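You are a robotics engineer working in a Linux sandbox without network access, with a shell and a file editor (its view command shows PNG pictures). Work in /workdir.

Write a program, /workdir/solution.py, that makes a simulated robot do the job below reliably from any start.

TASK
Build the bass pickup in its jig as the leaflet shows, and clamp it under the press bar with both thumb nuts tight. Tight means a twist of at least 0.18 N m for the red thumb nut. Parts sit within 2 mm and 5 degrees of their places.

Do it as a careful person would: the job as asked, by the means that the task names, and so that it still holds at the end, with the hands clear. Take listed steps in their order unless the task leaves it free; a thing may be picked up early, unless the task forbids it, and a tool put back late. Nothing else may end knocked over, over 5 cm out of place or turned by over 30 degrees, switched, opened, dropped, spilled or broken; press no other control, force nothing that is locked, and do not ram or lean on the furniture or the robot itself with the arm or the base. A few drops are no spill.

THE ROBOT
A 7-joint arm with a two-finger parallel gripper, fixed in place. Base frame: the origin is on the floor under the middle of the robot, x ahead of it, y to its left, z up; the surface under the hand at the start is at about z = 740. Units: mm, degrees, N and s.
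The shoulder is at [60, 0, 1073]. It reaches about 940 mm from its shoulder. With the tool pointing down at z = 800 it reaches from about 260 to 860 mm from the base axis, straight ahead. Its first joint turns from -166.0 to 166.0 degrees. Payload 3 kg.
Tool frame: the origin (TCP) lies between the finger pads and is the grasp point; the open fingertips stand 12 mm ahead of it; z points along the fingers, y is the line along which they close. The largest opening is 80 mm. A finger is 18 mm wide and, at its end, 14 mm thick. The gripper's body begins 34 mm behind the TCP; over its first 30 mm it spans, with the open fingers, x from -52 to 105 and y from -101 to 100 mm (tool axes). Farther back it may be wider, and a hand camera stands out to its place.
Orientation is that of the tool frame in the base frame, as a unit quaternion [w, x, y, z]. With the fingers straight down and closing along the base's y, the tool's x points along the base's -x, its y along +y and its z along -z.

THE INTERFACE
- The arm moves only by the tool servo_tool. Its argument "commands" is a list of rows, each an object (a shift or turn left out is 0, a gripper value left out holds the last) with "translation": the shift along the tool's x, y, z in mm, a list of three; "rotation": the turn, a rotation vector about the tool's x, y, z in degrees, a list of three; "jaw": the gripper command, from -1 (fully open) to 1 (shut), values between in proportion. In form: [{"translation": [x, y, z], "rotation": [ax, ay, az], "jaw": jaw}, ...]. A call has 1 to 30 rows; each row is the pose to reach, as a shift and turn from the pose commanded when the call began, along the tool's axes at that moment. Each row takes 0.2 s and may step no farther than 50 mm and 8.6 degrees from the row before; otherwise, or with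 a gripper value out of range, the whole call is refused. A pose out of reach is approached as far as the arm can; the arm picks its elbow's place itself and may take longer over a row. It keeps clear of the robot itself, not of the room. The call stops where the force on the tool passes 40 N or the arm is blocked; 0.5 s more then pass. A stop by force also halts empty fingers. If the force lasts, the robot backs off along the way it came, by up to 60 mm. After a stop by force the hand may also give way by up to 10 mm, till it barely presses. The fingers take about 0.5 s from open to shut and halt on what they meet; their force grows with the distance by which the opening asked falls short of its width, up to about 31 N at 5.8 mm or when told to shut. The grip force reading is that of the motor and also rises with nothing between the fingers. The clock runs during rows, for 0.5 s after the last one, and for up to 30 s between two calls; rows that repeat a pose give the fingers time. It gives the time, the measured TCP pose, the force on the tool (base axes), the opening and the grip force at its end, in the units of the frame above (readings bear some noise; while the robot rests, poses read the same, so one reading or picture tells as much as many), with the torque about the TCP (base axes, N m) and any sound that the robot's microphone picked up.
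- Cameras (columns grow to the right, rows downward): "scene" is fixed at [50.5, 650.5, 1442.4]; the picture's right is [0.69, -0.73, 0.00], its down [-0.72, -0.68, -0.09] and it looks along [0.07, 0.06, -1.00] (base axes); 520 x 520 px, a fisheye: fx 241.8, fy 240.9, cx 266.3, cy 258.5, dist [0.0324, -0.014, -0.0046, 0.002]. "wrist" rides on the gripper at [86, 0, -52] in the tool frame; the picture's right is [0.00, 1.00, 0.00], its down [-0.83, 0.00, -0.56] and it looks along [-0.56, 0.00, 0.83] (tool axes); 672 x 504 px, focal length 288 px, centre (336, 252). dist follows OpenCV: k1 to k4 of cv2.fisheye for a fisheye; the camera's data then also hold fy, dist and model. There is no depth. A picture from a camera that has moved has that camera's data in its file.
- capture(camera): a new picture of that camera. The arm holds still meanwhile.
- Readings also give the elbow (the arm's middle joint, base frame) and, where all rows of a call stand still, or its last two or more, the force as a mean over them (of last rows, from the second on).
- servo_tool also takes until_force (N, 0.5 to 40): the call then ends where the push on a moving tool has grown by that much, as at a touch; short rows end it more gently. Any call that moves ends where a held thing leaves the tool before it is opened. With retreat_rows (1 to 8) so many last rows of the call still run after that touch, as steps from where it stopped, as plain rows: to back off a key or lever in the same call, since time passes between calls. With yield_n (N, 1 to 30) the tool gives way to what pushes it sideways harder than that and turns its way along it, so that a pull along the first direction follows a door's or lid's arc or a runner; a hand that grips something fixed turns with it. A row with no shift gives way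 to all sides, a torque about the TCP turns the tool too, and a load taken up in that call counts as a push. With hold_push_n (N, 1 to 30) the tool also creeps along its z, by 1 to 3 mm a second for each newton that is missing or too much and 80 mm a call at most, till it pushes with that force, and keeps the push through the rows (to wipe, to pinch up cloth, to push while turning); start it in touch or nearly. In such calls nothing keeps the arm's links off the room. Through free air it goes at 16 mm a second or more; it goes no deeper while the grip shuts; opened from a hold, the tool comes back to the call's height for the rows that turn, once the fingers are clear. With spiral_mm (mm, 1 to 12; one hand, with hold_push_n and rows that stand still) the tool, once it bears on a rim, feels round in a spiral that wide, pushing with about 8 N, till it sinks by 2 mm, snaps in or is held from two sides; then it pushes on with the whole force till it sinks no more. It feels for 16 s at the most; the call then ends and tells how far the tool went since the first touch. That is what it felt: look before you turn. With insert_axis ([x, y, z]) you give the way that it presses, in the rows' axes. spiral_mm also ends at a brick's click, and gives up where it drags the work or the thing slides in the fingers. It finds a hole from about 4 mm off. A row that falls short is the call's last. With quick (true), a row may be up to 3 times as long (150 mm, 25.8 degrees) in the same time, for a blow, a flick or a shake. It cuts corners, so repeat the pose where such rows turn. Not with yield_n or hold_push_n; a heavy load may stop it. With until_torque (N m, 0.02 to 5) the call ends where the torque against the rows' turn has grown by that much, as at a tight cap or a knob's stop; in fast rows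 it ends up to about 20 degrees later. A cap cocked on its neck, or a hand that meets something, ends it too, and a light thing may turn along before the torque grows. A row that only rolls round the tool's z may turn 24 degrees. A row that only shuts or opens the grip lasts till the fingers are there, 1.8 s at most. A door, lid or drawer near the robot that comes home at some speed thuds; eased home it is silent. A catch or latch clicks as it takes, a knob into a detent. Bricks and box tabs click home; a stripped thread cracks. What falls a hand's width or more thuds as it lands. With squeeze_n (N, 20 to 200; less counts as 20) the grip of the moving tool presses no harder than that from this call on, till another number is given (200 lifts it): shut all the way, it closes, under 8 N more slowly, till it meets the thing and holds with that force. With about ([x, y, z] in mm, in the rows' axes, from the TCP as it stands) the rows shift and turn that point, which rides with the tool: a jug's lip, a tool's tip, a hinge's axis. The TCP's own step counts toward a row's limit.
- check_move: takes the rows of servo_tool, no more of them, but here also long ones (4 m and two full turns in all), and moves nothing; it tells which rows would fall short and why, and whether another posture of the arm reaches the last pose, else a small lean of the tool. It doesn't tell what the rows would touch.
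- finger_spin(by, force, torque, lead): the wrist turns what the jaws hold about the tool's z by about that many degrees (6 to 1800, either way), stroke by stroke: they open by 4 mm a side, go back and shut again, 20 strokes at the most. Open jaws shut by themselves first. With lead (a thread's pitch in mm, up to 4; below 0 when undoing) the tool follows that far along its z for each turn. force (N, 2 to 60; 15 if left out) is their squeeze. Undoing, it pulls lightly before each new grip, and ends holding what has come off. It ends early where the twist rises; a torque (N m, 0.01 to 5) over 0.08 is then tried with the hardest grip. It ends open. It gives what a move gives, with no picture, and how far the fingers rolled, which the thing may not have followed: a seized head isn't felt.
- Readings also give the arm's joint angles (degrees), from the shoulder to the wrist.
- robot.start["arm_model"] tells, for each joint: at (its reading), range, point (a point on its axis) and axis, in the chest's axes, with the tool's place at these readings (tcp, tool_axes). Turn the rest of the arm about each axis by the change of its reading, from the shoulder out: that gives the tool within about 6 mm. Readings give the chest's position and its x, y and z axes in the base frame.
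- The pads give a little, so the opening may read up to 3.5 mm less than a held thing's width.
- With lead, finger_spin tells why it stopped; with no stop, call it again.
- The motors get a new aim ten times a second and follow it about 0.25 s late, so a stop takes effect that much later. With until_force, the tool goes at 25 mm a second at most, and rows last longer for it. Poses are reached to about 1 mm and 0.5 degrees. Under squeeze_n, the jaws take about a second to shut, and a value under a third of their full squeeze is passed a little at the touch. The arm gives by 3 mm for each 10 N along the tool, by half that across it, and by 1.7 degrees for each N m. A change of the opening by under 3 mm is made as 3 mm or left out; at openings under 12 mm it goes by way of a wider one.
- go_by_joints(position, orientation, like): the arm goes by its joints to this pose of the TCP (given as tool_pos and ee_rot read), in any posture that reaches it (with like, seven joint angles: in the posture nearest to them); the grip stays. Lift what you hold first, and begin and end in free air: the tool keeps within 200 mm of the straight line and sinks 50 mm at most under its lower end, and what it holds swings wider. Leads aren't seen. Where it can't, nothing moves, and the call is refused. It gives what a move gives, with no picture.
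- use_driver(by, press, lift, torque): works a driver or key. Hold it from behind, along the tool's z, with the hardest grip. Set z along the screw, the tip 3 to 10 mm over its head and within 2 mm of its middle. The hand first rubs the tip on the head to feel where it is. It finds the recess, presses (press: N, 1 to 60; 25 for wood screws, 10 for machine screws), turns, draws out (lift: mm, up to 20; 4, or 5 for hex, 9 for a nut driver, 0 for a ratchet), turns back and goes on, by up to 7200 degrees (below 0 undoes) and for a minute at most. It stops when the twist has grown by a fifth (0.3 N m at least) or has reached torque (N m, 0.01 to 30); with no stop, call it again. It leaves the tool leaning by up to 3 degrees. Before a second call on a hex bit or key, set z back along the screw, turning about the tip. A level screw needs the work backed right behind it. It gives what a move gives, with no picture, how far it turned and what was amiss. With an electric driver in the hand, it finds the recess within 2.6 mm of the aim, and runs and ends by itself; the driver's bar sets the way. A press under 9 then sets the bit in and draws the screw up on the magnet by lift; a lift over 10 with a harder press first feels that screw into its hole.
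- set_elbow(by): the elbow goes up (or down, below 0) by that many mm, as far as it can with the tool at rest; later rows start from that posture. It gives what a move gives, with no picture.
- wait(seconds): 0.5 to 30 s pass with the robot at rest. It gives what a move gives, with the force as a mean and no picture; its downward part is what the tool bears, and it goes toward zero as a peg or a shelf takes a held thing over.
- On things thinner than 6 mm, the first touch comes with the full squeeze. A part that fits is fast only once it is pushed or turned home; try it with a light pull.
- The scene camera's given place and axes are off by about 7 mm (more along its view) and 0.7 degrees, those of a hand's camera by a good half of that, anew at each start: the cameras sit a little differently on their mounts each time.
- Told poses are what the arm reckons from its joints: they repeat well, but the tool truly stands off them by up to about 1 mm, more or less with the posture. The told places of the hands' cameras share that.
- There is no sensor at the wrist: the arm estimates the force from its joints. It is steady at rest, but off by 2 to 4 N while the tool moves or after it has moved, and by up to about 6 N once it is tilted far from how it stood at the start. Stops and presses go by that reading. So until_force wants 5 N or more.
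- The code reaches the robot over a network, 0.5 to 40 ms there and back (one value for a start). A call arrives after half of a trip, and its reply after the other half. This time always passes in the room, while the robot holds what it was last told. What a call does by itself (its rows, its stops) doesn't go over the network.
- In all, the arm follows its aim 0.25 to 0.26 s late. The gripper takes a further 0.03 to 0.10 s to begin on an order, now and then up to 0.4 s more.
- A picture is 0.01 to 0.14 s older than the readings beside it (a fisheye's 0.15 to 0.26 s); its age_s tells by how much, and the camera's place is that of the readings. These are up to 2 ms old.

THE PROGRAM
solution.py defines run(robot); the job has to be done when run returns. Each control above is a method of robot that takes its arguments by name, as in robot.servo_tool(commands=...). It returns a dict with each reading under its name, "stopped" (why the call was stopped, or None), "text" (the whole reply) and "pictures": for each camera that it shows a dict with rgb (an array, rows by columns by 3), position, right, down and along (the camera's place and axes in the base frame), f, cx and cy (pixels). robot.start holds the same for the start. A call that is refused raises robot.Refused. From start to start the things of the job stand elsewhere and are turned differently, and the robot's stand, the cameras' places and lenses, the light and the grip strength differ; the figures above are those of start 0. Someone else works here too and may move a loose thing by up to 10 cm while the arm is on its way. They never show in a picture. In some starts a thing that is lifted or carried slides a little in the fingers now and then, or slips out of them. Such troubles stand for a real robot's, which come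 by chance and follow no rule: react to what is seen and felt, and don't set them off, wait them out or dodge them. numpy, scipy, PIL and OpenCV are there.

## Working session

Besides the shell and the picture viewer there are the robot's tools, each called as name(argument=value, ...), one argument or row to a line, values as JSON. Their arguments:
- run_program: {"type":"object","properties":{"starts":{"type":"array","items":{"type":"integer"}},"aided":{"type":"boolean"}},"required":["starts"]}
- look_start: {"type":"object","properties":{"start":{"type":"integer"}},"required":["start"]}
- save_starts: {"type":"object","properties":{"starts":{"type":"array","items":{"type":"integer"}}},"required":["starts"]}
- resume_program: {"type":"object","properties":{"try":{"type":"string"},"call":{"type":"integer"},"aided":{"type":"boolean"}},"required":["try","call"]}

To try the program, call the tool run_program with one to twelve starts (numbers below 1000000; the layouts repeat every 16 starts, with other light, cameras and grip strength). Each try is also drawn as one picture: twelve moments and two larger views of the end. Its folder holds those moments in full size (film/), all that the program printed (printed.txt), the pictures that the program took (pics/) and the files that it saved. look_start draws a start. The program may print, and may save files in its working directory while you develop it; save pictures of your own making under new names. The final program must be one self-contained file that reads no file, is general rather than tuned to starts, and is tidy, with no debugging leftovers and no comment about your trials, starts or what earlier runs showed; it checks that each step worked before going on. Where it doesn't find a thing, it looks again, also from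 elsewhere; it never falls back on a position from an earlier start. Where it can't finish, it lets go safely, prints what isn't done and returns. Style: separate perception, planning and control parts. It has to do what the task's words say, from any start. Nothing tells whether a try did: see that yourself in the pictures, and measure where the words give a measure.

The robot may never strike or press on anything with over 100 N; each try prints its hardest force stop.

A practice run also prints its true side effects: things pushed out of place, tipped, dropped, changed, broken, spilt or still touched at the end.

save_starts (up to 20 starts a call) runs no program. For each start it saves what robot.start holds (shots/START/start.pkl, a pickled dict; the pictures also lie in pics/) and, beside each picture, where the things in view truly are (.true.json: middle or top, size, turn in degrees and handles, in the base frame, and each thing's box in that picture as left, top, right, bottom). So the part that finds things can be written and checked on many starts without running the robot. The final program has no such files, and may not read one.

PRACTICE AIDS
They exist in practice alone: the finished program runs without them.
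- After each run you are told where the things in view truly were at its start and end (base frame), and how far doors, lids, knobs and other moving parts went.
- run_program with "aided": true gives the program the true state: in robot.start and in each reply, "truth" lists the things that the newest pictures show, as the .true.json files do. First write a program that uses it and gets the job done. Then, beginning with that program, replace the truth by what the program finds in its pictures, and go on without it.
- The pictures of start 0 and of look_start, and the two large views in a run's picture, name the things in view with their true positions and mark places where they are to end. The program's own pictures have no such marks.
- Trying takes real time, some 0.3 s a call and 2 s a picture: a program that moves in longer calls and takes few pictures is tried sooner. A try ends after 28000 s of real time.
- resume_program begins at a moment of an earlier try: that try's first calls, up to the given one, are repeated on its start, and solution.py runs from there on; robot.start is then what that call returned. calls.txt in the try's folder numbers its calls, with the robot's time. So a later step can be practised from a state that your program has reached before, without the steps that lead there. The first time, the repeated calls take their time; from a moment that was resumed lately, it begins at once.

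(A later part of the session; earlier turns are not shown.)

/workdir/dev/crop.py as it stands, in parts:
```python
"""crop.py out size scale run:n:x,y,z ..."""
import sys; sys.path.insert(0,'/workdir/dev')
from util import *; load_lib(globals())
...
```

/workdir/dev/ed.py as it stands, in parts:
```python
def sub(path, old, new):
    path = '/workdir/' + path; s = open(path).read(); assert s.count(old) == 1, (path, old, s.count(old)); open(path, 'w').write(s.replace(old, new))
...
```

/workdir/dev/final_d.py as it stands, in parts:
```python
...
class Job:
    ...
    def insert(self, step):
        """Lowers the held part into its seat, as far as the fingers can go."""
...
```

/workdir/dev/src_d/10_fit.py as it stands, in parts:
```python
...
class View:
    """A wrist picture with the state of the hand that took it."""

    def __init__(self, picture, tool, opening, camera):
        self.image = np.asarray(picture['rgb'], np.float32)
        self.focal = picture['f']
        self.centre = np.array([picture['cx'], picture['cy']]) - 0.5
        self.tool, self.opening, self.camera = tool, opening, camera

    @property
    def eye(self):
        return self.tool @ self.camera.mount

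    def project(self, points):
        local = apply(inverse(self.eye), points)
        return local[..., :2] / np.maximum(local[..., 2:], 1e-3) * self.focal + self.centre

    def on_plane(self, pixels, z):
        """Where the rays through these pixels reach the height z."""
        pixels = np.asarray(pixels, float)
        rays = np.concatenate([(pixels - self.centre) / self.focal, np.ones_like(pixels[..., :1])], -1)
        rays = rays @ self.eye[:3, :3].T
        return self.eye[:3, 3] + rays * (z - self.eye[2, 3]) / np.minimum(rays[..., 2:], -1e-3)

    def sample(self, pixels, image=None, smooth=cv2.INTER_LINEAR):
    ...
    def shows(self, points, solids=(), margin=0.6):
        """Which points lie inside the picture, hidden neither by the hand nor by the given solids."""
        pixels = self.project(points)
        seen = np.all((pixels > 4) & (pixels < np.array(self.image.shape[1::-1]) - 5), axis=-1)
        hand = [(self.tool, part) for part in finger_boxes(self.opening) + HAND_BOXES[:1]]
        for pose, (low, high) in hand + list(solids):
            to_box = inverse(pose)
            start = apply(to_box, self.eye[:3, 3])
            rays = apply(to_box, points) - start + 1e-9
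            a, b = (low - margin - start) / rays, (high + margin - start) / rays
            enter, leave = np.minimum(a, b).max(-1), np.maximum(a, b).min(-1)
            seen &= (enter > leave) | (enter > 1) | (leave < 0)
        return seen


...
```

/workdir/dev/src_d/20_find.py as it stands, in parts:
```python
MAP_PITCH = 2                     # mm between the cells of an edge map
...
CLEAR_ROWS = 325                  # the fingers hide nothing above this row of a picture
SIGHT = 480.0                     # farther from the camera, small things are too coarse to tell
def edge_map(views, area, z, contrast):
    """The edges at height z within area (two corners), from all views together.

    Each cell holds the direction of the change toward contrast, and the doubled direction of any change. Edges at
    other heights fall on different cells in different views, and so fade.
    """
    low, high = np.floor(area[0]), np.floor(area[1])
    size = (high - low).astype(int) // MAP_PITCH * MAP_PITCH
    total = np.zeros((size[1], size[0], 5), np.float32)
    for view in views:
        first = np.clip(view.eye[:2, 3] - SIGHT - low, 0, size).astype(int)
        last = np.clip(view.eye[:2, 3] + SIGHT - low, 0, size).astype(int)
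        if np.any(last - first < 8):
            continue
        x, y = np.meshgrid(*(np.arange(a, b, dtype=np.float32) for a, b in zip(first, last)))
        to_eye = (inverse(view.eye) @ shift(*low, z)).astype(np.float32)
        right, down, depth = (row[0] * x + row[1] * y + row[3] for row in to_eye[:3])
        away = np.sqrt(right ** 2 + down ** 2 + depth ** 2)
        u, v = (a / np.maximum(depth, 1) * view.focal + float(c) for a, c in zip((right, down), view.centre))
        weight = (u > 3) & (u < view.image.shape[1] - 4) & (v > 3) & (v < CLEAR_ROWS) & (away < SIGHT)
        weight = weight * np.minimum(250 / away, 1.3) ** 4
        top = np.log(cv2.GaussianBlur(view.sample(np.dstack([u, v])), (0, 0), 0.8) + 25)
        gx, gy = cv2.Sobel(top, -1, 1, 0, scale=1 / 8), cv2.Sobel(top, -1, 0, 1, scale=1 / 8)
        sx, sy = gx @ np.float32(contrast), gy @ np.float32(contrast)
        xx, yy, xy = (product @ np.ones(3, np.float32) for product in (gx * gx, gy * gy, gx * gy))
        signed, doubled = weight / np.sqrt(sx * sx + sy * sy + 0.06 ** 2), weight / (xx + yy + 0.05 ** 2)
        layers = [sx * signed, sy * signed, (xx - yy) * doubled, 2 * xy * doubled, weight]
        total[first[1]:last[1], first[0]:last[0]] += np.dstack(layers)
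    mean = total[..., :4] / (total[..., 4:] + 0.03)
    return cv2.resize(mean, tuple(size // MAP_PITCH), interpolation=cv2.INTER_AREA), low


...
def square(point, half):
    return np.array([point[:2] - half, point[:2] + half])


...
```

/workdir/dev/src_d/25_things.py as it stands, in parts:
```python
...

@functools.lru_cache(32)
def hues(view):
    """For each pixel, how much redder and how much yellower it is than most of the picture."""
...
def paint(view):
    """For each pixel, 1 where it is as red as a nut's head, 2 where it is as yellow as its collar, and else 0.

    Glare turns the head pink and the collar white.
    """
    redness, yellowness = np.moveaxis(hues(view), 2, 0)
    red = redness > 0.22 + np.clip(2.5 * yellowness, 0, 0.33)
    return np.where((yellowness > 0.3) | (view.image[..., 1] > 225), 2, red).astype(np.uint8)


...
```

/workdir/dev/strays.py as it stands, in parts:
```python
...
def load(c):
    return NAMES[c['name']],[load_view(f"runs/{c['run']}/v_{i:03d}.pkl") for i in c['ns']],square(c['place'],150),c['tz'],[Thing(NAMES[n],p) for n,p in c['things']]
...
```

run_program(
  starts=[193,194,195,196,197,198,199,200,201,202,203,204],
  aided=false,
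)

```text
start 193: the simulator could not run this start; take another

start 194: the simulator could not run this start; take another

start 195: the simulator could not run this start; take another

start 196: the simulator could not run this start; take another

start 197: the program ran to its end; ended at 1082 s after 449 calls; force stops 0; side effects: none; picture: runs/054_start197/film.png
truly, at the start (base frame, mm): brass baseplate middle [437.0, 684.0, 746.0], turned -18.0 degrees; wound coil middle [437.0, 379.0, 747.0], turned -41.0 degrees; wound coil middle [333.0, 480.0, 747.0], turned -16.0 degrees; rod magnet middle [540.0, 572.0, 749.0], turned -74.0 degrees; rod magnet middle [686.0, 488.0, 749.0], turned -16.0 degrees; rod magnet middle [717.0, 522.0, 749.0], turned 19.0 degrees; rod magnet middle [521.0, 426.0, 749.0], turned -37.0 degrees; rod magnet middle [589.0, 580.0, 749.0], turned -3.0 degrees; rod magnet middle [819.0, 78.0, 749.0], turned -24.0 degrees; rod magnet middle [736.0, 406.0, 749.0], turned 18.0 degrees; rod magnet middle [731.0, 132.0, 749.0], turned -127.0 degrees; pickup cover shell middle [233.0, 692.0, 748.0], turned -162.0 degrees; press bar middle [493.0, 210.0, 746.0], turned 145.0 degrees; red thumb nut middle [867.0, 216.0, 747.0], turned -125.0 degrees; red thumb nut middle [788.0, 316.0, 747.0], turned -32.0 degrees; magnet holder middle [732.0, 272.0, 748.0], turned -45.0 degrees
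truly, at the end (base frame, mm): brass baseplate middle [598.0, 456.0, 762.0], turned -45.0 degrees; pickup cover shell middle [598.0, 457.0, 767.0], turned 135.0 degrees; press bar middle [598.0, 456.0, 784.0], turned 135.0 degrees; red thumb nut middle [646.0, 408.0, 798.0], turned -97.0 degrees; red thumb nut middle [549.0, 504.0, 798.0], turned 12.0 degrees; pickup leaflet middle [765.0, 668.0, 873.0], turned -48.0 degrees; plate rest middle [414.0, 555.0, 745.0], turned -45.0 degrees; magnet holder middle [732.0, 272.0, 748.0], turned -45.0 degrees
Trying again: the baseplate no longer lies as it did.
A thumb nut is tight at about 0.41 N m.
A thumb nut is tight at about 0.34 N m.
The pickup is built and clamped.

start 198: the program did not end by itself; ended at 79 s after 53 calls; force stops 0; side effects: none; picture: runs/054_start198/film.png
truly, at the start (base frame, mm): brass baseplate middle [509.0, 302.0, 746.0], turned -169.0 degrees; wound coil middle [553.0, 393.0, 747.0], turned 143.0 degrees; wound coil middle [798.0, 406.0, 747.0], turned 68.0 degrees; rod magnet middle [660.0, -9.0, 749.0], turned 86.0 degrees; rod magnet middle [730.0, -86.0, 749.0], turned 83.0 degrees; rod magnet middle [787.0, 200.0, 749.0], turned -29.0 degrees; rod magnet middle [797.0, 106.0, 749.0], turned -124.0 degrees; rod magnet middle [614.0, 289.0, 749.0], turned -129.0 degrees; rod magnet middle [793.0, 274.0, 749.0], turned 168.0 degrees; rod magnet middle [794.0, 332.0, 749.0], turned 164.0 degrees; rod magnet middle [598.0, 85.0, 749.0], turned 124.0 degrees; pickup cover shell middle [594.0, 673.0, 748.0], turned -72.0 degrees; press bar middle [530.0, 115.0, 746.0], turned -62.0 degrees; red thumb nut middle [753.0, -34.0, 747.0], turned -11.0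 degrees; red thumb nut middle [788.0, 50.0, 747.0], turned 70.0 degrees
truly, at the end (base frame, mm): brass baseplate middle [509.0, 302.0, 746.0], turned -169.0 degrees; wound coil middle [553.0, 393.0, 747.0], turned 143.0 degrees; wound coil middle [798.0, 406.0, 747.0], turned 68.0 degrees; rod magnet middle [787.0, 200.0, 749.0], turned -29.0 degrees; rod magnet middle [614.0, 289.0, 749.0], turned -129.0 degrees; rod magnet middle [793.0, 274.0, 749.0], turned 168.0 degrees; rod magnet middle [794.0, 332.0, 749.0], turned 164.0 degrees; pickup cover shell middle [594.0, 673.0, 748.0], turned -72.0 degrees; press bar middle [530.0, 115.0, 746.0], turned -62.0 degrees; pickup leaflet middle [956.0, 303.0, 873.0], turned -96.0 degrees; magnet holder middle [660.0, 125.0, 748.0], turned -90.0 degrees; plate rest middle [635.0, 550.0, 745.0], turned -90.0 degrees

start 199: the simulator could not run this start; take another

start 200: the program ran to its end; ended at 1157 s after 558 calls; force stops 0; side effects: none; picture: runs/054_start200/film.png
truly, at the start (base frame, mm): brass baseplate middle [492.0, 286.0, 746.0], turned 14.0 degrees; wound coil middle [744.0, 399.0, 747.0], turned 98.0 degrees; wound coil middle [512.0, 464.0, 747.0], turned 152.0 degrees; rod magnet middle [526.0, 135.0, 749.0], turned 28.0 degrees; rod magnet middle [723.0, 251.0, 749.0], turned 98.0 degrees; rod magnet middle [517.0, -49.0, 749.0], turned 178.0 degrees; rod magnet middle [678.0, -34.0, 749.0], turned 158.0 degrees; rod magnet middle [603.0, -16.0, 749.0], turned -65.0 degrees; rod magnet middle [498.0, 370.0, 749.0], turned -165.0 degrees; rod magnet middle [511.0, 19.0, 749.0], turned 110.0 degrees; rod magnet middle [725.0, 189.0, 749.0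], turned 41.0 degrees; pickup cover shell middle [466.0, 564.0, 748.0], turned 31.0 degrees; press bar middle [790.0, -79.0, 746.0], turned 87.0 degrees; red thumb nut middle [584.0, 235.0, 747.0], turned 124.0 degrees; red thumb nut middle [475.0, 113.0, 747.0], turned -9.0 degrees; magnet holder middle [610.0, 125.0, 748.0], turned -90.0 degrees
truly, at the end (base frame, mm): brass baseplate middle [645.0, 350.0, 762.0], turned 90.0 degrees; pickup cover shell middle [645.0, 350.0, 767.0], turned -90.0 degrees; press bar middle [645.0, 350.0, 784.0], turned 90.0 degrees; red thumb nut middle [645.0, 418.0, 798.0], turned 114.0 degrees; red thumb nut middle [645.0, 282.0, 798.0], turned -36.0 degrees; pickup leaflet middle [898.0, 418.0, 873.0], turned -85.0 degrees; plate rest middle [585.0, 550.0, 745.0], turned -90.0 degrees; magnet holder middle [610.0, 125.0, 748.0], turned -90.0 degrees
A thumb nut is tight at about 0.29 N m.
A thumb nut is tight at about 0.31 N m.
The pickup is built and clamped.

start 201: the simulator could not run this start; take another

start 202: the program ran to its end; ended at 1693 s after 837 calls; force stops 0; side effects: none; picture: runs/054_start202/film.png
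truly, at the start (base frame, mm): brass baseplate middle [714.0, 425.0, 746.0], turned -30.0 degrees; wound coil middle [697.0, 304.0, 747.0], turned -174.0 degrees; wound coil middle [732.0, 233.0, 747.0], turned -38.0 degrees; rod magnet middle [741.0, -103.0, 749.0], turned 27.0 degrees; rod magnet middle [633.0, -244.0, 749.0], turned 23.0 degrees; rod magnet middle [559.0, 138.0, 749.0], turned -42.0 degrees; rod magnet middle [830.0, -164.0, 749.0], turned 77.0 degrees; rod magnet middle [472.0, 178.0, 749.0], turned -48.0 degrees; rod magnet middle [544.0, 24.0, 749.0], turned 139.0 degrees; rod magnet middle [406.0, -103.0, 749.0], turned 67.0 degrees; pickup cover shell middle [570.0, 434.0, 748.0], turned -143.0 degrees; press bar middle [810.0, -241.0, 746.0], turned -9.0 degrees; red thumb nut middle [446.0, -282.0, 747.0], turned 177.0 degrees; red thumb nut middle [750.0, 10.0, 747.0], turned -13.0 degrees; magnet holder middle [610.0, -125.0, 748.0], turned -90.0 degrees
truly, at the end (base frame, mm): brass baseplate middle [645.0, 100.0, 762.0], turned -90.0 degrees; pickup cover shell middle [645.0, 99.0, 767.0], turned -90.0 degrees; press bar middle [645.0, 100.0, 784.0], turned 90.0 degrees; red thumb nut middle [645.0, 32.0, 798.0], turned -152.0 degrees; red thumb nut middle [645.0, 168.0, 798.0], turned 39.0 degrees; pickup leaflet middle [887.0, 84.0, 873.0], turned -91.0 degrees; plate rest middle [585.0, 300.0, 745.0], turned -90.0 degrees; magnet holder middle [610.0, -125.0, 748.0], turned -90.0 degrees
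Trying again: a move fell short (stopped in row 13: the held thing left the tool; the commanded pose is now the measured one).
Trying again: a move fell short (stopped in row 4: the held thing left the tool; the commanded pose is now the measured one).
Trying again: a move fell short (stopped in row 5: the held thing left the tool; the commanded pose is now the measured one).
A thumb nut is tight at about 0.28 N m.
A thumb nut is tight at about 0.29 N m.
The pickup is built and clamped.

start 203: the program ran to its end; ended at 1115 s after 494 calls; force stops 0; side effects: none; picture: runs/054_start203/film.png
truly, at the start (base frame, mm): brass baseplate middle [763.0, 479.0, 746.0], turned -60.0 degrees; wound coil middle [733.0, 246.0, 747.0], turned -36.0 degrees; wound coil middle [615.0, 504.0, 747.0], turned 87.0 degrees; rod magnet middle [814.0, -208.0, 749.0], turned 163.0 degrees; rod magnet middle [680.0, -186.0, 749.0], turned -65.0 degrees; rod magnet middle [541.0, -16.0, 749.0], turned 38.0 degrees; rod magnet middle [615.0, -125.0, 749.0], turned 64.0 degrees; rod magnet middle [747.0, 0.0, 749.0], turned -67.0 degrees; rod magnet middle [697.0, 109.0, 749.0], turned 111.0 degrees; rod magnet middle [466.0, -102.0, 749.0], turned 98.0 degrees; rod magnet middle [733.0, 124.0, 749.0], turned 37.0 degrees; pickup cover shell middle [525.0, 229.0, 748.0], turned 124.0 degrees; press bar middle [701.0, 5.0, 746.0], turned -92.0 degrees; red thumb nut middle [442.0, 174.0, 747.0], turned 8.0 degrees; red thumb nut middle [426.0, -24.0, 747.0], turned 143.0 degrees; magnet holder middle [610.0, -25.0, 748.0], turned -90.0 degrees
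truly, at the end (base frame, mm): pickup cover shell middle [645.0, 200.0, 767.0], turned 90.0 degrees; press bar middle [645.0, 200.0, 784.0], turned -90.0 degrees; red thumb nut middle [645.0, 268.0, 798.0], turned -19.0 degrees; red thumb nut middle [645.0, 132.0, 798.0], turned 148.0 degrees; pickup leaflet middle [895.0, 140.0, 873.0], turned -89.0 degrees; plate rest middle [585.0, 400.0, 745.0], turned -90.0 degrees; magnet holder middle [610.0, -25.0, 748.0], turned -90.0 degrees
Trying again: a move fell short (stopped in row 6: the held thing left the tool; the commanded pose is now the measured one).
Trying again: a move fell short (stopped in row 7: the held thing left the tool; the commanded pose is now the measured one).
A thumb nut is tight at about 0.28 N m.
A thumb nut is tight at about 0.30 N m.
The pickup is built and clamped.

start 204: the program ran to its end; ended at 1109 s after 459 calls; force stops 0; side effects: none; picture: runs/054_start204/film.png
truly, at the start (base frame, mm): brass baseplate middle [570.0, 386.0, 754.0], turned -180.0 degrees; wound coil middle [549.0, 217.0, 747.0], turned -75.0 degrees; wound coil middle [747.0, 521.0, 747.0], turned 47.0 degrees; rod magnet middle [723.0, 248.0, 749.0], turned -52.0 degrees; rod magnet middle [563.0, 285.0, 749.0], turned -78.0 degrees; rod magnet middle [689.0, 78.0, 749.0], turned -162.0 degrees; rod magnet middle [698.0, -172.0, 749.0], turned -172.0 degrees; rod magnet middle [732.0, 294.0, 749.0], turned 33.0 degrees; rod magnet middle [673.0, -116.0, 749.0], turned -20.0 degrees; rod magnet middle [765.0, 273.0, 749.0], turned 32.0 degrees; rod magnet middle [420.0, -43.0, 749.0], turned -28.0 degrees; pickup cover shell middle [501.0, 592.0, 748.0], turned 41.0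 degrees; press bar middle [747.0, 91.0, 746.0], turned -93.0 degrees; red thumb nut middle [530.0, 136.0, 747.0], turned -40.0 degrees; red thumb nut middle [455.0, 142.0, 747.0], turned 117.0 degrees; magnet holder middle [610.0, -25.0, 748.0], turned -90.0 degrees
truly, at the end (base frame, mm): brass baseplate middle [645.0, 200.0, 762.0], turned -90.0 degrees; pickup cover shell middle [645.0, 200.0, 767.0], turned 90.0 degrees; press bar middle [645.0, 200.0, 784.0], turned -90.0 degrees; red thumb nut middle [645.0, 268.0, 798.0], turned -23.0 degrees; red thumb nut middle [645.0, 132.0, 798.0], turned 88.0 degrees; pickup leaflet middle [887.0, 244.0, 873.0], turned -90.0 degrees; magnet holder middle [610.0, -25.0, 748.0], turned -90.0 degrees; plate rest middle [597.0, 431.0, 745.0], turned -97.0 degrees
A thumb nut is tight at about 0.30 N m.
A thumb nut is tight at about 0.34 N m.
The pickup is built and clamped.
```

```bash
cd /workdir; ls runs | grep ^054; ls -la runs/054_start198; cat runs/054_start198/printed.txt; tail -8 runs/054_start198/calls.txt | cut -c1-220; df -h /workdir /tmp; du -sh runs shots /tmp 2>/dev/null; free -m; ps aux --sort=-rss | head -5 | cut -c1-200
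```

```text
054_start193
054_start194
054_start195
054_start196
054_start197
054_start198
054_start199
054_start200
054_start201
054_start202
054_start203
054_start204
total 1072
drwxr-xr-x   4 agent agent   4096 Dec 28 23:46 .
drwxr-xr-x 248 agent agent  12288 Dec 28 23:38 ..
-rw-r--r--   1 agent agent   1020 Jan  1  1970 calls.txt
drwxr-xr-x   2 agent agent   4096 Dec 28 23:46 film
-rw-r--r--   1 agent agent 956846 Jan  1  1970 film.png
drwxr-xr-x   2 agent agent   4096 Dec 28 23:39 pics
-rw-r--r--   1 agent agent      0 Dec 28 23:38 printed.txt
-rw-r--r--   1 agent agent 108717 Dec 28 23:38 solution.py
46 69.4 s servo_tool
47 69.4 s capture
48 73.4 s servo_tool
49 73.4 s capture
50 75.0 s servo_tool
51 75.0 s capture
52 78.6 s servo_tool
53 78.7 s capture
Filesystem      Size  Used Avail Use% Mounted on
/dev/vda        252G   22G   60G  27% /
/dev/vda        252G   22G   60G  27% /
21G	runs
41M	shots
12M	/tmp
               total        used        free      shared  buff/cache   available
Mem:            3984         427        3477          13         351        3556
Swap:              0           0           0
USER       PID %CPU %MEM    VSZ   RSS TTY      STAT START   TIME COMMAND
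root         1  0.6  0.3  68488 15776 ?        S<Ll Dec28   9:29 /process_api --firecracker-init --addr 0.0.0.0:2024 --max-ws-buffer-size 32768 --block-local-connections --log-vsock-port 5002 --contro
agent     2336  0.0  0.1   7112  4176 ?        R    00:27   0:00 ps aux --sort=-rss
agent     2338  0.0  0.0   7696  3300 ?        S    00:27   0:00 cut -c1-200
```

```bash
cd /workdir && for n in 193 194 195 196 199 201; do echo == $n; ls -la --time-style=full-iso runs/054_start$n | tail -n +2| cut -c24-; ls runs/054_start$n/pics 2>/dev/null | wc -l; cat runs/054_start$n/printed.txt 2>/dev/null | tail -3; done; ls -la --time-style=full-iso runs/054_start198/pics | tail -5; ls runs/054_start198/pics | wc -l; ls -la --time-style=full-iso runs/054_start197/pics | sed -n '4p;$p'; ls -la --time-style=full-iso runs/054_start200/pics | sed -n '4p;$p';  head -70 runs/054_start197/calls.txt | tail -22
```

```text
== 193
ent   4096 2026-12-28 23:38:08.523599419 +0000 .
ent  12288 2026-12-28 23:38:46.971601041 +0000 ..
ent   4096 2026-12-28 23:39:49.399603674 +0000 .link
ent   4096 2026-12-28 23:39:49.388715344 +0000 pics
ent      0 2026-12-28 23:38:08.495599418 +0000 printed.txt
ent 108717 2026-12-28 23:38:08.115668858 +0000 solution.py
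54
== 194
ent   4096 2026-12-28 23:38:41.803600823 +0000 .
ent  12288 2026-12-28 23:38:46.971601041 +0000 ..
ent   4096 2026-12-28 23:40:22.055605051 +0000 .link
ent   4096 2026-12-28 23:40:22.025903628 +0000 pics
ent      0 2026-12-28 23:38:41.778936785 +0000 printed.txt
ent 108717 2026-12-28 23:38:41.368428402 +0000 solution.py
54
== 195
ent   4096 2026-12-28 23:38:46.309707636 +0000 .
ent  12288 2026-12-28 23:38:46.971601041 +0000 ..
ent   4096 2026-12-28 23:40:30.123605392 +0000 .link
ent   4096 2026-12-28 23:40:30.110806570 +0000 pics
ent      0 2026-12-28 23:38:46.309707636 +0000 printed.txt
ent 108717 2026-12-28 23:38:45.752995718 +0000 solution.py
54
== 196
ent   4096 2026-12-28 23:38:25.002552046 +0000 .
ent  12288 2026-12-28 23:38:46.971601041 +0000 ..
ent   4096 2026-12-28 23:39:56.475603973 +0000 .link
ent   4096 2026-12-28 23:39:56.469967998 +0000 pics
ent      0 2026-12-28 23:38:25.002552046 +0000 printed.txt
ent 108717 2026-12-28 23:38:24.445470937 +0000 solution.py
54
== 199
ent   4096 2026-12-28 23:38:25.308661155 +0000 .
ent  12288 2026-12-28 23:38:46.971601041 +0000 ..
ent   4096 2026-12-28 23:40:06.911604413 +0000 .link
ent   4096 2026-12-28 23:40:06.882017696 +0000 pics
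ent      0 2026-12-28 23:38:25.308661155 +0000 printed.txt
ent 108717 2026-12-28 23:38:24.606523543 +0000 solution.py
56
== 201
ent   4096 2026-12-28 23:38:25.849600482 +0000 .
ent  12288 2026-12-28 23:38:46.971601041 +0000 ..
ent   4096 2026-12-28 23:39:59.911604117 +0000 .link
ent   4096 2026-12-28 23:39:59.890108975 +0000 pics
ent      0 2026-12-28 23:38:25.849600482 +0000 printed.txt
ent 108717 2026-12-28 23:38:25.394503746 +0000 solution.py
54
-rw-r--r-- 1 agent agent 377310 1970-01-01 00:00:00.000000000 +0000 060_wrist.png
-rw-r--r-- 1 agent agent    194 1970-01-01 00:00:00.000000000 +0000 062_wrist.json
-rw-r--r-- 1 agent agent 382164 1970-01-01 00:00:00.000000000 +0000 062_wrist.png
-rw-r--r-- 1 agent agent    194 1970-01-01 00:00:00.000000000 +0000 065_wrist.json
-rw-r--r-- 1 agent agent 369024 1970-01-01 00:00:00.000000000 +0000 065_wrist.png
54
-rw-r--r-- 1 agent agent    272 1970-01-01 00:00:00.000000000 +0000 000_scene.json
-rw-r--r-- 1 agent agent 377824 1970-01-01 00:00:00.000000000 +0000 436_wrist.png
-rw-r--r-- 1 agent agent    272 1970-01-01 00:00:00.000000000 +0000 000_scene.json
-rw-r--r-- 1 agent agent 357297 1970-01-01 00:00:00.000000000 +0000 399_wrist.png
49 69.8 s capture
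50 73.8 s servo_tool
51 73.8 s capture
52 75.3 s servo_tool
53 75.3 s capture
54 78.9 s servo_tool
55 78.9 s capture
56 80.1 s set_elbow
57 86.9 s servo_tool
58 88.9 s servo_tool
59 89.4 s capture
60 91.7 s servo_tool
61 93.2 s servo_tool
62 99.6 s servo_tool
63 100.0 s capture
64 103.5 s servo_tool
65 104.1 s capture
66 108.4 s servo_tool
67 108.9 s capture
68 113.1 s servo_tool
69 113.7 s capture
70 147.5 s servo_tool
```

View /workdir/runs/054_start198/film.png

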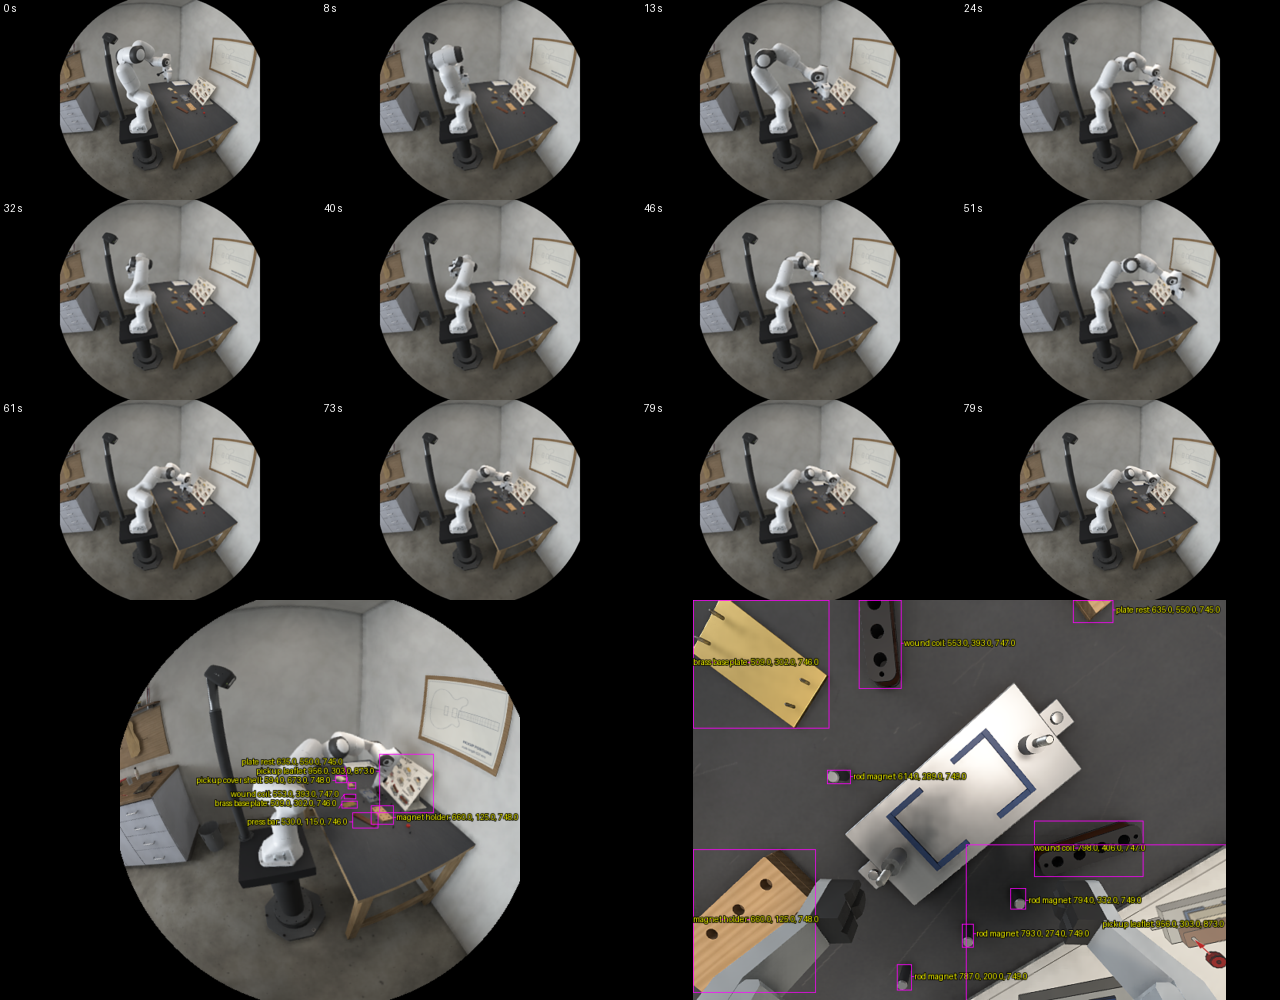

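```bash
cd /workdir && python3 - <<'E'
import sys; sys.path.insert(0,'/workdir/dev')
from ed import *
sub('src/10_fit.py',"        self.image = np.asarray(picture['rgb'], np.float32)\n","        self.rgb = np.asarray(picture['rgb'])\n")
sub('src/10_fit.py',"""    @property
    def eye(self):
""","""    @property
    @functools.lru_cache(4)
    def image(self):
        return self.rgb.astype(np.float32)

    @property
    def eye(self):
""")
sub('src/10_fit.py',"np.array(self.image.shape[1::-1])","np.array(self.rgb.shape[1::-1])")
sub('src/20_find.py',"""        first = np.clip(view.eye[:2, 3] - SIGHT - low, 0, size).astype(int)
        last = np.clip(view.eye[:2, 3] + SIGHT - low, 0, size).astype(int)
""","""        width = view.rgb.shape[1]
        footprint = view.on_plane(list(itertools.product((0, width), (0, CLEAR_ROWS))), z)[:, :2]
        footprint = np.clip(footprint, *square(view.eye[:3, 3], SIGHT)) - low
        first, last = np.clip([footprint.min(0) - 5, footprint.max(0) + 5], 0, size).astype(int)
""")
sub('src/20_find.py',"(u < view.image.shape[1] - 4)","(u < width - 4)")
sub('src/20_find.py',"""        layers = [sx * signed, sy * signed, (xx - yy) * doubled, 2 * xy * doubled, weight]
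        total[first[1]:last[1], first[0]:last[0]] += np.dstack(layers)
    mean = total[..., :4] / (total[..., 4:] + 0.03)
    return cv2.resize(mean, tuple(size // MAP_PITCH), interpolation=cv2.INTER_AREA), low
""","""        for layer, seen in zip(total, (sx * signed, sy * signed, (xx - yy) * doubled, 2 * xy * doubled, weight)):
            layer[first[1]:last[1], first[0]:last[0]] += seen
    means = (layer / (total[4] + 0.03) for layer in total[:4])
    return np.dstack([cv2.resize(mean, tuple(size // MAP_PITCH), interpolation=cv2.INTER_AREA) for mean in means]), low
""")
sub('src/20_find.py',"total = np.zeros((size[1], size[0], 5), np.float32)","total = np.zeros((5, size[1], size[0]), np.float32)")
sub('src/25_things.py',"@functools.lru_cache(32)\ndef hues","@functools.lru_cache(4)\ndef hues")
sub('src/25_things.py',"view.image[..., 1] > 225","view.rgb[..., 1] > 225")
E
export OMP_NUM_THREADS=1; (python3 dev/t62.py new1 054_start197 054_start200 054_start202 & sleep 2; python3 dev/t62.py new2 054_start203 054_start204 054_start198; wait); python3 - <<'E'
import pickle,numpy as np
for k in '12':
    a,b=(pickle.load(open(f'/tmp/stock_{t}{k}.pkl','rb')) for t in ('old','new'))
    for r in a: print(r,[x[0] for x in a[r]]==[x[0] for x in b[r]],max(np.abs(x[1]-y[1]).max() for x,y in zip(a[r],b[r])))
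E
```

```text
054_start197 19 rss 235 peak 303 cpu 40
054_start203 19 rss 154 peak 289 cpu 42
054_start200 19 rss 178 peak 315 cpu 40
054_start204 19 rss 182 peak 317 cpu 40
054_start202 19 rss 192 peak 337 cpu 41
054_start198 19 rss 209 peak 325 cpu 41
054_start197 True 0.0
054_start200 True 0.0
054_start202 True 0.0
054_start203 True 0.0
054_start204 True 0.0
054_start198 True 0.0
```

run_program(
  starts=[205,206,207,208,209,210,211,212,213,214],
  aided=false,
)

```text
start 205: the program ran to its end; ended at 1161 s after 550 calls; force stops 1, the hardest at 40 N; side effects: none; picture: runs/055_start205/film.png
truly, at the start (base frame, mm): brass baseplate middle [411.0, 568.0, 746.0], turned 79.0 degrees; wound coil middle [718.0, 407.0, 747.0], turned -89.0 degrees; wound coil middle [514.0, 429.0, 747.0], turned 172.0 degrees; rod magnet middle [443.0, 147.0, 749.0], turned -145.0 degrees; rod magnet middle [539.0, 296.0, 749.0], turned -176.0 degrees; rod magnet middle [445.0, 212.0, 749.0], turned -53.0 degrees; rod magnet middle [752.0, 59.0, 749.0], turned 171.0 degrees; rod magnet middle [499.0, 114.0, 749.0], turned -109.0 degrees; rod magnet middle [754.0, 176.0, 749.0], turned 121.0 degrees; rod magnet middle [515.0, 164.0, 749.0], turned 169.0 degrees; rod magnet middle [643.0, -42.0, 749.0], turned 3.0 degrees; pickup cover shell middle [678.0, 556.0, 748.0], turned -157.0 degrees; press bar middle [700.0, 178.0, 746.0], turned -83.0 degrees; red thumb nut middle [708.0, 312.0, 747.0], turned -179.0 degrees; red thumb nut middle [676.0, 35.0, 747.0], turned -58.0 degrees; magnet holder middle [610.0, 175.0, 748.0], turned -90.0 degrees
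truly, at the end (base frame, mm): brass baseplate middle [645.0, 400.0, 762.0], turned 90.0 degrees; pickup cover shell middle [646.0, 400.0, 767.0], turned 90.0 degrees; press bar middle [646.0, 400.0, 784.0], turned -90.0 degrees; red thumb nut middle [645.0, 468.0, 798.0], turned 83.0 degrees; red thumb nut middle [645.0, 332.0, 798.0], turned -67.0 degrees; pickup leaflet middle [895.0, 272.0, 873.0], turned -84.0 degrees; plate rest middle [585.0, 600.0, 745.0], turned -90.0 degrees; magnet holder middle [610.0, 175.0, 748.0], turned -90.0 degrees
Trying again: a move fell short (stopped in row 7: the held thing left the tool; the commanded pose is now the measured one).
Trying again: a move fell short (stopped in row 8: the held thing left the tool; the commanded pose is now the measured one).
Trying again: a move fell short (stopped in row 3: the held thing left the tool; the commanded pose is now the measured one).
A thumb nut is tight at about 0.36 N m.
A thumb nut is tight at about 0.34 N m.
The pickup is built and clamped.

start 206: the program ran to its end; ended at 1026 s after 552 calls; force stops 0; side effects: none; picture: runs/055_start206/film.png
truly, at the start (base frame, mm): brass baseplate middle [266.0, 463.0, 752.0], turned -117.0 degrees; wound coil middle [393.0, 680.0, 747.0], turned -38.0 degrees; wound coil middle [410.0, 447.0, 747.0], turned 27.0 degrees; rod magnet middle [499.0, 647.0, 749.0], turned 105.0 degrees; rod magnet middle [421.0, 531.0, 749.0], turned 173.0 degrees; rod magnet middle [724.0, 373.0, 749.0], turned -51.0 degrees; rod magnet middle [729.0, 266.0, 749.0], turned -24.0 degrees; rod magnet middle [759.0, 422.0, 749.0], turned 173.0 degrees; rod magnet middle [797.0, 313.0, 749.0], turned 131.0 degrees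; rod magnet middle [444.0, 415.0, 749.0], turned 78.0 degrees; pickup cover shell middle [277.0, 771.0, 748.0], turned 114.0 degrees; press bar middle [577.0, 271.0, 746.0], turned -27.0 degrees; red thumb nut middle [520.0, 399.0, 747.0], turned -38.0 degrees; red thumb nut middle [856.0, 389.0, 747.0], turned -5.0 degrees; plate rest middle [264.0, 530.0, 745.0], turned -13.0 degrees
truly, at the end (base frame, mm): brass baseplate middle [527.0, 527.0, 762.0], turned -45.0 degrees; pickup cover shell middle [527.0, 528.0, 767.0], turned 135.0 degrees; press bar middle [527.0, 527.0, 784.0], turned -45.0 degrees; red thumb nut middle [479.0, 575.0, 798.0], turned -16.0 degrees; red thumb nut middle [575.0, 479.0, 798.0], turned 124.0 degrees; pickup leaflet middle [700.0, 722.0, 873.0], turned -50.0 degrees; magnet holder middle [661.0, 343.0, 748.0], turned -45.0 degrees; plate rest middle [265.0, 531.0, 745.0], turned -13.0 degrees
A thumb nut is tight at about 0.32 N m.
A thumb nut is tight at about 0.26 N m.
The pickup is built and clamped.

start 207: the program ran to its end; ended at 879 s after 411 calls; force stops 0; side effects: none; picture: runs/055_start207/film.png
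truly, at the start (base frame, mm): brass baseplate middle [500.0, 82.0, 746.0], turned -37.0 degrees; wound coil middle [491.0, 240.0, 747.0], turned 93.0 degrees; wound coil middle [678.0, 427.0, 747.0], turned -67.0 degrees; rod magnet middle [715.0, 277.0, 749.0], turned -130.0 degrees; rod magnet middle [722.0, -194.0, 749.0], turned -17.0 degrees; rod magnet middle [637.0, -143.0, 749.0], turned -160.0 degrees; rod magnet middle [552.0, -230.0, 749.0], turned 125.0 degrees; rod magnet middle [588.0, 310.0, 749.0], turned -134.0 degrees; rod magnet middle [733.0, -114.0, 749.0], turned 21.0 degrees; rod magnet middle [797.0, 255.0, 749.0], turned -14.0 degrees; rod magnet middle [708.0, 33.0, 749.0], turned -129.0 degrees; pickup cover shell middle [470.0, 484.0, 748.0], turned -147.0 degrees; press bar middle [832.0, -116.0, 746.0], turned -93.0 degrees; red thumb nut middle [708.0, 87.0, 747.0], turned 46.0 degrees; red thumb nut middle [756.0, -74.0, 747.0], turned 41.0 degrees; magnet holder middle [610.0, -25.0, 748.0], turned -90.0 degrees
truly, at the end (base frame, mm): brass baseplate middle [645.0, 200.0, 762.0], turned -90.0 degrees; pickup cover shell middle [645.0, 200.0, 767.0], turned -90.0 degrees; press bar middle [645.0, 201.0, 784.0], turned -90.0 degrees; red thumb nut middle [645.0, 268.0, 798.0], turned -22.0 degrees; red thumb nut middle [645.0, 132.0, 798.0], turned 40.0 degrees; pickup leaflet middle [922.0, 213.0, 873.0], turned -88.0 degrees; plate rest middle [585.0, 400.0, 745.0], turned -90.0 degrees; magnet holder middle [610.0, -25.0, 748.0], turned -90.0 degrees
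A thumb nut is tight at about 0.31 N m.
A thumb nut is tight at about 0.54 N m.
The pickup is built and clamped.

start 208: the program ran to its end; ended at 1132 s after 576 calls; force stops 0; side effects: none; picture: runs/055_start208/film.png
truly, at the start (base frame, mm): brass baseplate middle [623.0, 626.0, 746.0], turned 129.0 degrees; wound coil middle [548.0, 232.0, 747.0], turned 30.0 degrees; wound coil middle [669.0, 477.0, 747.0], turned -31.0 degrees; rod magnet middle [777.0, 56.0, 749.0], turned 62.0 degrees; rod magnet middle [468.0, 49.0, 749.0], turned 139.0 degrees; rod magnet middle [545.0, 158.0, 749.0], turned -25.0 degrees; rod magnet middle [894.0, 78.0, 749.0], turned 47.0 degrees; rod magnet middle [479.0, 166.0, 749.0], turned 120.0 degrees; rod magnet middle [464.0, 20.0, 749.0], turned 17.0 degrees; rod magnet middle [607.0, -25.0, 749.0], turned -66.0 degrees; pickup cover shell middle [534.0, 375.0, 748.0], turned -92.0 degrees; press bar middle [700.0, 100.0, 746.0], turned -93.0 degrees; red thumb nut middle [654.0, -45.0, 747.0], turned -86.0 degrees; red thumb nut middle [462.0, -58.0, 747.0], turned -138.0 degrees
truly, at the end (base frame, mm): brass baseplate middle [645.0, 300.0, 762.0], turned 90.0 degrees; pickup cover shell middle [646.0, 301.0, 767.0], turned -90.0 degrees; press bar middle [645.0, 300.0, 784.0], turned -90.0 degrees; red thumb nut middle [645.0, 368.0, 798.0], turned -75.0 degrees; red thumb nut middle [645.0, 232.0, 798.0], turned -137.0 degrees; pickup leaflet middle [878.0, 351.0, 873.0], turned -90.0 degrees; plate rest middle [585.0, 500.0, 745.0], turned -90.0 degrees; magnet holder middle [610.0, 75.0, 748.0], turned -90.0 degrees
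A thumb nut is tight at about 0.29 N m.
A thumb nut is tight at about 0.27 N m.
The pickup is built and clamped.

start 209: the program ran to its end; ended at 996 s after 411 calls; force stops 0; side effects: none; picture: runs/055_start209/film.png
truly, at the start (base frame, mm): brass baseplate middle [714.0, 432.0, 746.0], turned 144.0 degrees; wound coil middle [458.0, 174.0, 747.0], turned -67.0 degrees; wound coil middle [720.0, 231.0, 747.0], turned 94.0 degrees; rod magnet middle [435.0, 77.0, 749.0], turned -83.0 degrees; rod magnet middle [633.0, -180.0, 749.0], turned -119.0 degrees; rod magnet middle [579.0, 316.0, 749.0], turned -26.0 degrees; rod magnet middle [586.0, -137.0, 749.0], turned -7.0 degrees; rod magnet middle [696.0, -257.0, 749.0], turned 19.0 degrees; rod magnet middle [697.0, -87.0, 749.0], turned 35.0 degrees; rod magnet middle [743.0, -68.0, 749.0], turned 117.0 degrees; rod magnet middle [436.0, -197.0, 749.0], turned -33.0 degrees; pickup cover shell middle [571.0, 530.0, 748.0], turned -131.0 degrees; press bar middle [852.0, -150.0, 746.0], turned -160.0 degrees; red thumb nut middle [494.0, -9.0, 747.0], turned -170.0 degrees; red thumb nut middle [553.0, 188.0, 747.0], turned -84.0 degrees; magnet holder middle [610.0, -25.0, 748.0], turned -90.0 degrees
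truly, at the end (base frame, mm): brass baseplate middle [645.0, 200.0, 762.0], turned 90.0 degrees; pickup cover shell middle [646.0, 200.0, 767.0], turned -90.0 degrees; press bar middle [645.0, 200.0, 784.0], turned -90.0 degrees; red thumb nut middle [645.0, 132.0, 798.0], turned -179.0 degrees; red thumb nut middle [645.0, 268.0, 798.0], turned -32.0 degrees; plate rest middle [585.0, 400.0, 745.0], turned -90.0 degrees; pickup leaflet middle [927.0, 252.0, 873.0], turned -89.0 degrees; magnet holder middle [610.0, -25.0, 748.0], turned -90.0 degrees
A thumb nut is tight at about 0.38 N m.
A thumb nut is tight at about 0.32 N m.
The pickup is built and clamped.

start 210: the program ran to its end; ended at 1504 s after 975 calls; force stops 0; side effects: none; picture: runs/055_start210/film.png
truly, at the start (base frame, mm): brass baseplate middle [583.0, 414.0, 753.0], turned 154.0 degrees; wound coil middle [734.0, 192.0, 747.0], turned -63.0 degrees; wound coil middle [531.0, 161.0, 747.0], turned 131.0 degrees; rod magnet middle [441.0, -26.0, 749.0], turned -19.0 degrees; rod magnet middle [682.0, 64.0, 749.0], turned -28.0 degrees; rod magnet middle [530.0, 259.0, 749.0], turned -159.0 degrees; rod magnet middle [748.0, 72.0, 749.0], turned 46.0 degrees; rod magnet middle [578.0, 280.0, 749.0], turned 143.0 degrees; rod magnet middle [383.0, 17.0, 749.0], turned -82.0 degrees; rod magnet middle [601.0, 85.0, 749.0], turned 20.0 degrees; rod magnet middle [493.0, -69.0, 749.0], turned 33.0 degrees; pickup cover shell middle [710.0, 498.0, 748.0], turned 109.0 degrees; press bar middle [891.0, -81.0, 746.0], turned -163.0 degrees; red thumb nut middle [619.0, -221.0, 747.0], turned -34.0 degrees; red thumb nut middle [704.0, -103.0, 747.0], turned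 26.0 degrees
truly, at the end (base frame, mm): brass baseplate middle [645.0, 200.0, 762.0], turned 90.0 degrees; pickup cover shell middle [645.0, 200.0, 767.0], turned 90.0 degrees; press bar middle [645.0, 200.0, 784.0], turned -90.0 degrees; red thumb nut middle [645.0, 132.0, 798.0], turned -13.0 degrees; red thumb nut middle [645.0, 268.0, 798.0], turned 32.0 degrees; pickup leaflet middle [895.0, 251.0, 873.0], turned -96.0 degrees; plate rest middle [626.0, 415.0, 745.0], turned -103.0 degrees; magnet holder middle [610.0, -25.0, 748.0], turned -90.0 degrees
A thumb nut is tight at about 0.23 N m.
A thumb nut is tight at about 0.20 N m.
The pickup is built and clamped.

start 211: the program ran to its end; ended at 895 s after 418 calls; force stops 0; side effects: none; picture: runs/055_start211/film.png
truly, at the start (base frame, mm): brass baseplate middle [457.0, 257.0, 746.0], turned -97.0 degrees; wound coil middle [712.0, 493.0, 747.0], turned -90.0 degrees; wound coil middle [444.0, 512.0, 747.0], turned -110.0 degrees; rod magnet middle [905.0, 88.0, 749.0], turned -153.0 degrees; rod magnet middle [751.0, 394.0, 749.0], turned 77.0 degrees; rod magnet middle [724.0, 292.0, 749.0], turned 79.0 degrees; rod magnet middle [492.0, 175.0, 749.0], turned -50.0 degrees; rod magnet middle [599.0, 189.0, 749.0], turned -31.0 degrees; rod magnet middle [788.0, 42.0, 749.0], turned -4.0 degrees; rod magnet middle [773.0, 281.0, 749.0], turned 111.0 degrees; rod magnet middle [592.0, 417.0, 749.0], turned 165.0 degrees; pickup cover shell middle [567.0, 636.0, 748.0], turned 155.0 degrees; press bar middle [718.0, 65.0, 746.0], turned -104.0 degrees; red thumb nut middle [648.0, -89.0, 747.0], turned 119.0 degrees; red thumb nut middle [475.0, 77.0, 747.0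], turned 46.0 degrees; magnet holder middle [610.0, 75.0, 748.0], turned -90.0 degrees
truly, at the end (base frame, mm): brass baseplate middle [645.0, 300.0, 762.0], turned -90.0 degrees; pickup cover shell middle [645.0, 300.0, 767.0], turned 91.0 degrees; press bar middle [645.0, 300.0, 784.0], turned -90.0 degrees; red thumb nut middle [645.0, 232.0, 798.0], turned 125.0 degrees; red thumb nut middle [645.0, 368.0, 798.0], turned 39.0 degrees; pickup leaflet middle [910.0, 372.0, 873.0], turned -88.0 degrees; plate rest middle [585.0, 500.0, 745.0], turned -90.0 degrees; magnet holder middle [610.0, 75.0, 748.0], turned -90.0 degrees
A thumb nut is tight at about 0.39 N m.
A thumb nut is tight at about 0.33 N m.
The pickup is built and clamped.

start 212: the program ran to its end; ended at 982 s after 463 calls; force stops 0; side effects: none; picture: runs/055_start212/film.png
truly, at the start (base frame, mm): brass baseplate middle [498.0, 496.0, 746.0], turned -141.0 degrees; wound coil middle [753.0, 505.0, 747.0], turned -37.0 degrees; wound coil middle [548.0, 358.0, 747.0], turned 39.0 degrees; rod magnet middle [616.0, 273.0, 749.0], turned -154.0 degrees; rod magnet middle [785.0, 293.0, 749.0], turned 82.0 degrees; rod magnet middle [608.0, -11.0, 749.0], turned -98.0 degrees; rod magnet middle [614.0, 220.0, 749.0], turned -113.0 degrees; rod magnet middle [729.0, 218.0, 749.0], turned 114.0 degrees; rod magnet middle [542.0, 261.0, 749.0], turned -29.0 degrees; rod magnet middle [574.0, 162.0, 749.0], turned -127.0 degrees; rod magnet middle [804.0, 371.0, 749.0], turned 171.0 degrees; pickup cover shell middle [546.0, 683.0, 748.0], turned 172.0 degrees; press bar middle [780.0, 149.0, 746.0], turned -87.0 degrees; red thumb nut middle [510.0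, 71.0, 747.0], turned -108.0 degrees; red thumb nut middle [845.0, -19.0, 747.0], turned -58.0 degrees; plate rest middle [635.0, 550.0, 745.0], turned -90.0 degrees
truly, at the end (base frame, mm): brass baseplate middle [695.0, 350.0, 762.0], turned -90.0 degrees; pickup cover shell middle [695.0, 351.0, 767.0], turned 90.0 degrees; press bar middle [695.0, 350.0, 784.0], turned -90.0 degrees; red thumb nut middle [695.0, 418.0, 798.0], turned 153.0 degrees; red thumb nut middle [695.0, 282.0, 798.0], turned -71.0 degrees; pickup leaflet middle [942.0, 399.0, 873.0], turned -85.0 degrees; plate rest middle [635.0, 550.0, 745.0], turned -90.0 degrees; magnet holder middle [660.0, 125.0, 748.0], turned -90.0 degrees
Trying again: a move fell short (stopped in row 14: the held thing left the tool; the commanded pose is now the measured one).
A thumb nut is tight at about 0.30 N m.
A thumb nut is tight at about 0.41 N m.
The pickup is built and clamped.

start 213: the program ran to its end; ended at 1268 s after 763 calls; force stops 0; side effects: none; picture: runs/055_start213/film.png
truly, at the start (base frame, mm): brass baseplate middle [437.0, 684.0, 746.0], turned -18.0 degrees; wound coil middle [437.0, 379.0, 747.0], turned -41.0 degrees; wound coil middle [333.0, 480.0, 747.0], turned -16.0 degrees; rod magnet middle [540.0, 572.0, 749.0], turned -74.0 degrees; rod magnet middle [686.0, 488.0, 749.0], turned -16.0 degrees; rod magnet middle [717.0, 522.0, 749.0], turned 19.0 degrees; rod magnet middle [521.0, 426.0, 749.0], turned -37.0 degrees; rod magnet middle [589.0, 580.0, 749.0], turned -3.0 degrees; rod magnet middle [736.0, 406.0, 749.0], turned 18.0 degrees; pickup cover shell middle [233.0, 692.0, 748.0], turned -162.0 degrees; press bar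 middle [493.0, 210.0, 746.0], turned 145.0 degrees; red thumb nut middle [867.0, 216.0, 747.0], turned -125.0 degrees; red thumb nut middle [788.0, 316.0, 747.0], turned -32.0 degrees; plate rest middle [414.0, 555.0, 745.0], turned -45.0 degrees
truly, at the end (base frame, mm): brass baseplate middle [598.0, 456.0, 762.0], turned -45.0 degrees; pickup cover shell middle [598.0, 456.0, 767.0], turned 135.0 degrees; press bar middle [598.0, 457.0, 784.0], turned 135.0 degrees; red thumb nut middle [646.0, 408.0, 798.0], turned -91.0 degrees; red thumb nut middle [549.0, 504.0, 798.0], turned 22.0 degrees; pickup leaflet middle [765.0, 668.0, 873.0], turned -48.0 degrees; plate rest middle [414.0, 555.0, 745.0], turned -45.0 degrees; magnet holder middle [732.0, 272.0, 748.0], turned -45.0 degrees
A thumb nut is tight at about 0.28 N m.
A thumb nut is tight at about 0.22 N m.
The pickup is built and clamped.

start 214: the program ran to its end; ended at 1386 s after 651 calls; force stops 0; side effects: none; picture: runs/055_start214/film.png
truly, at the start (base frame, mm): brass baseplate middle [509.0, 302.0, 746.0], turned -169.0 degrees; wound coil middle [553.0, 393.0, 747.0], turned 143.0 degrees; wound coil middle [798.0, 405.0, 747.0], turned 68.0 degrees; rod magnet middle [660.0, -9.0, 749.0], turned 86.0 degrees; rod magnet middle [730.0, -86.0, 749.0], turned 82.0 degrees; rod magnet middle [787.0, 200.0, 749.0], turned -29.0 degrees; rod magnet middle [614.0, 288.0, 749.0], turned -129.0 degrees; rod magnet middle [793.0, 274.0, 749.0], turned 168.0 degrees; rod magnet middle [794.0, 331.0, 749.0], turned 164.0 degrees; rod magnet middle [598.0, 85.0, 749.0], turned 124.0 degrees; pickup cover shell middle [594.0, 672.0, 748.0], turned -73.0 degrees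; press bar middle [530.0, 115.0, 746.0], turned -62.0 degrees; red thumb nut middle [753.0, -34.0, 747.0], turned -11.0 degrees; red thumb nut middle [788.0, 50.0, 747.0], turned 69.0 degrees; plate rest middle [635.0, 550.0, 745.0], turned -90.0 degrees
truly, at the end (base frame, mm): brass baseplate middle [695.0, 350.0, 762.0], turned 90.0 degrees; wound coil middle [684.0, 350.0, 766.0], turned 90.0 degrees; wound coil middle [654.0, 209.0, 760.0], turned 89.0 degrees; rod magnet middle [787.0, 200.0, 749.0], turned -29.0 degrees; rod magnet middle [797.0, 106.0, 749.0], turned -124.0 degrees; rod magnet middle [614.0, 288.0, 749.0], turned -129.0 degrees; rod magnet middle [793.0, 274.0, 749.0], turned 168.0 degrees; rod magnet middle [794.0, 331.0, 749.0], turned 164.0 degrees; pickup cover shell middle [594.0, 672.0, 748.0], turned -73.0 degrees; press bar middle [500.0, 84.0, 746.0], turned -66.0 degrees; magnet holder middle [660.0, 125.0, 748.0], turned -90.0 degrees; pickup leaflet middle [956.0, 303.0, 873.0], turned -96.0 degrees; plate rest middle [635.0, 550.0, 745.0], turned -90.0 degrees
Trying again: a move fell short (stopped in row 7: the held thing left the tool; the commanded pose is now the measured one).
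Trying again: the coil no longer lies as it did.
Trying again: the coil no longer lies as it did.
Trying again: the coil no longer lies as it did.
Trying again: the coil no longer lies as it did.
Trying again: the coil no longer lies as it did.
Trying again: the coil no longer lies as it did.
Stopped: the coil no longer lies as it did. Not done: fit a coil (1), fit a magnet (8), fit a cover (1), fit a press bar (1), fit a thumb nut (2), tighten a thumb nut (2).
```

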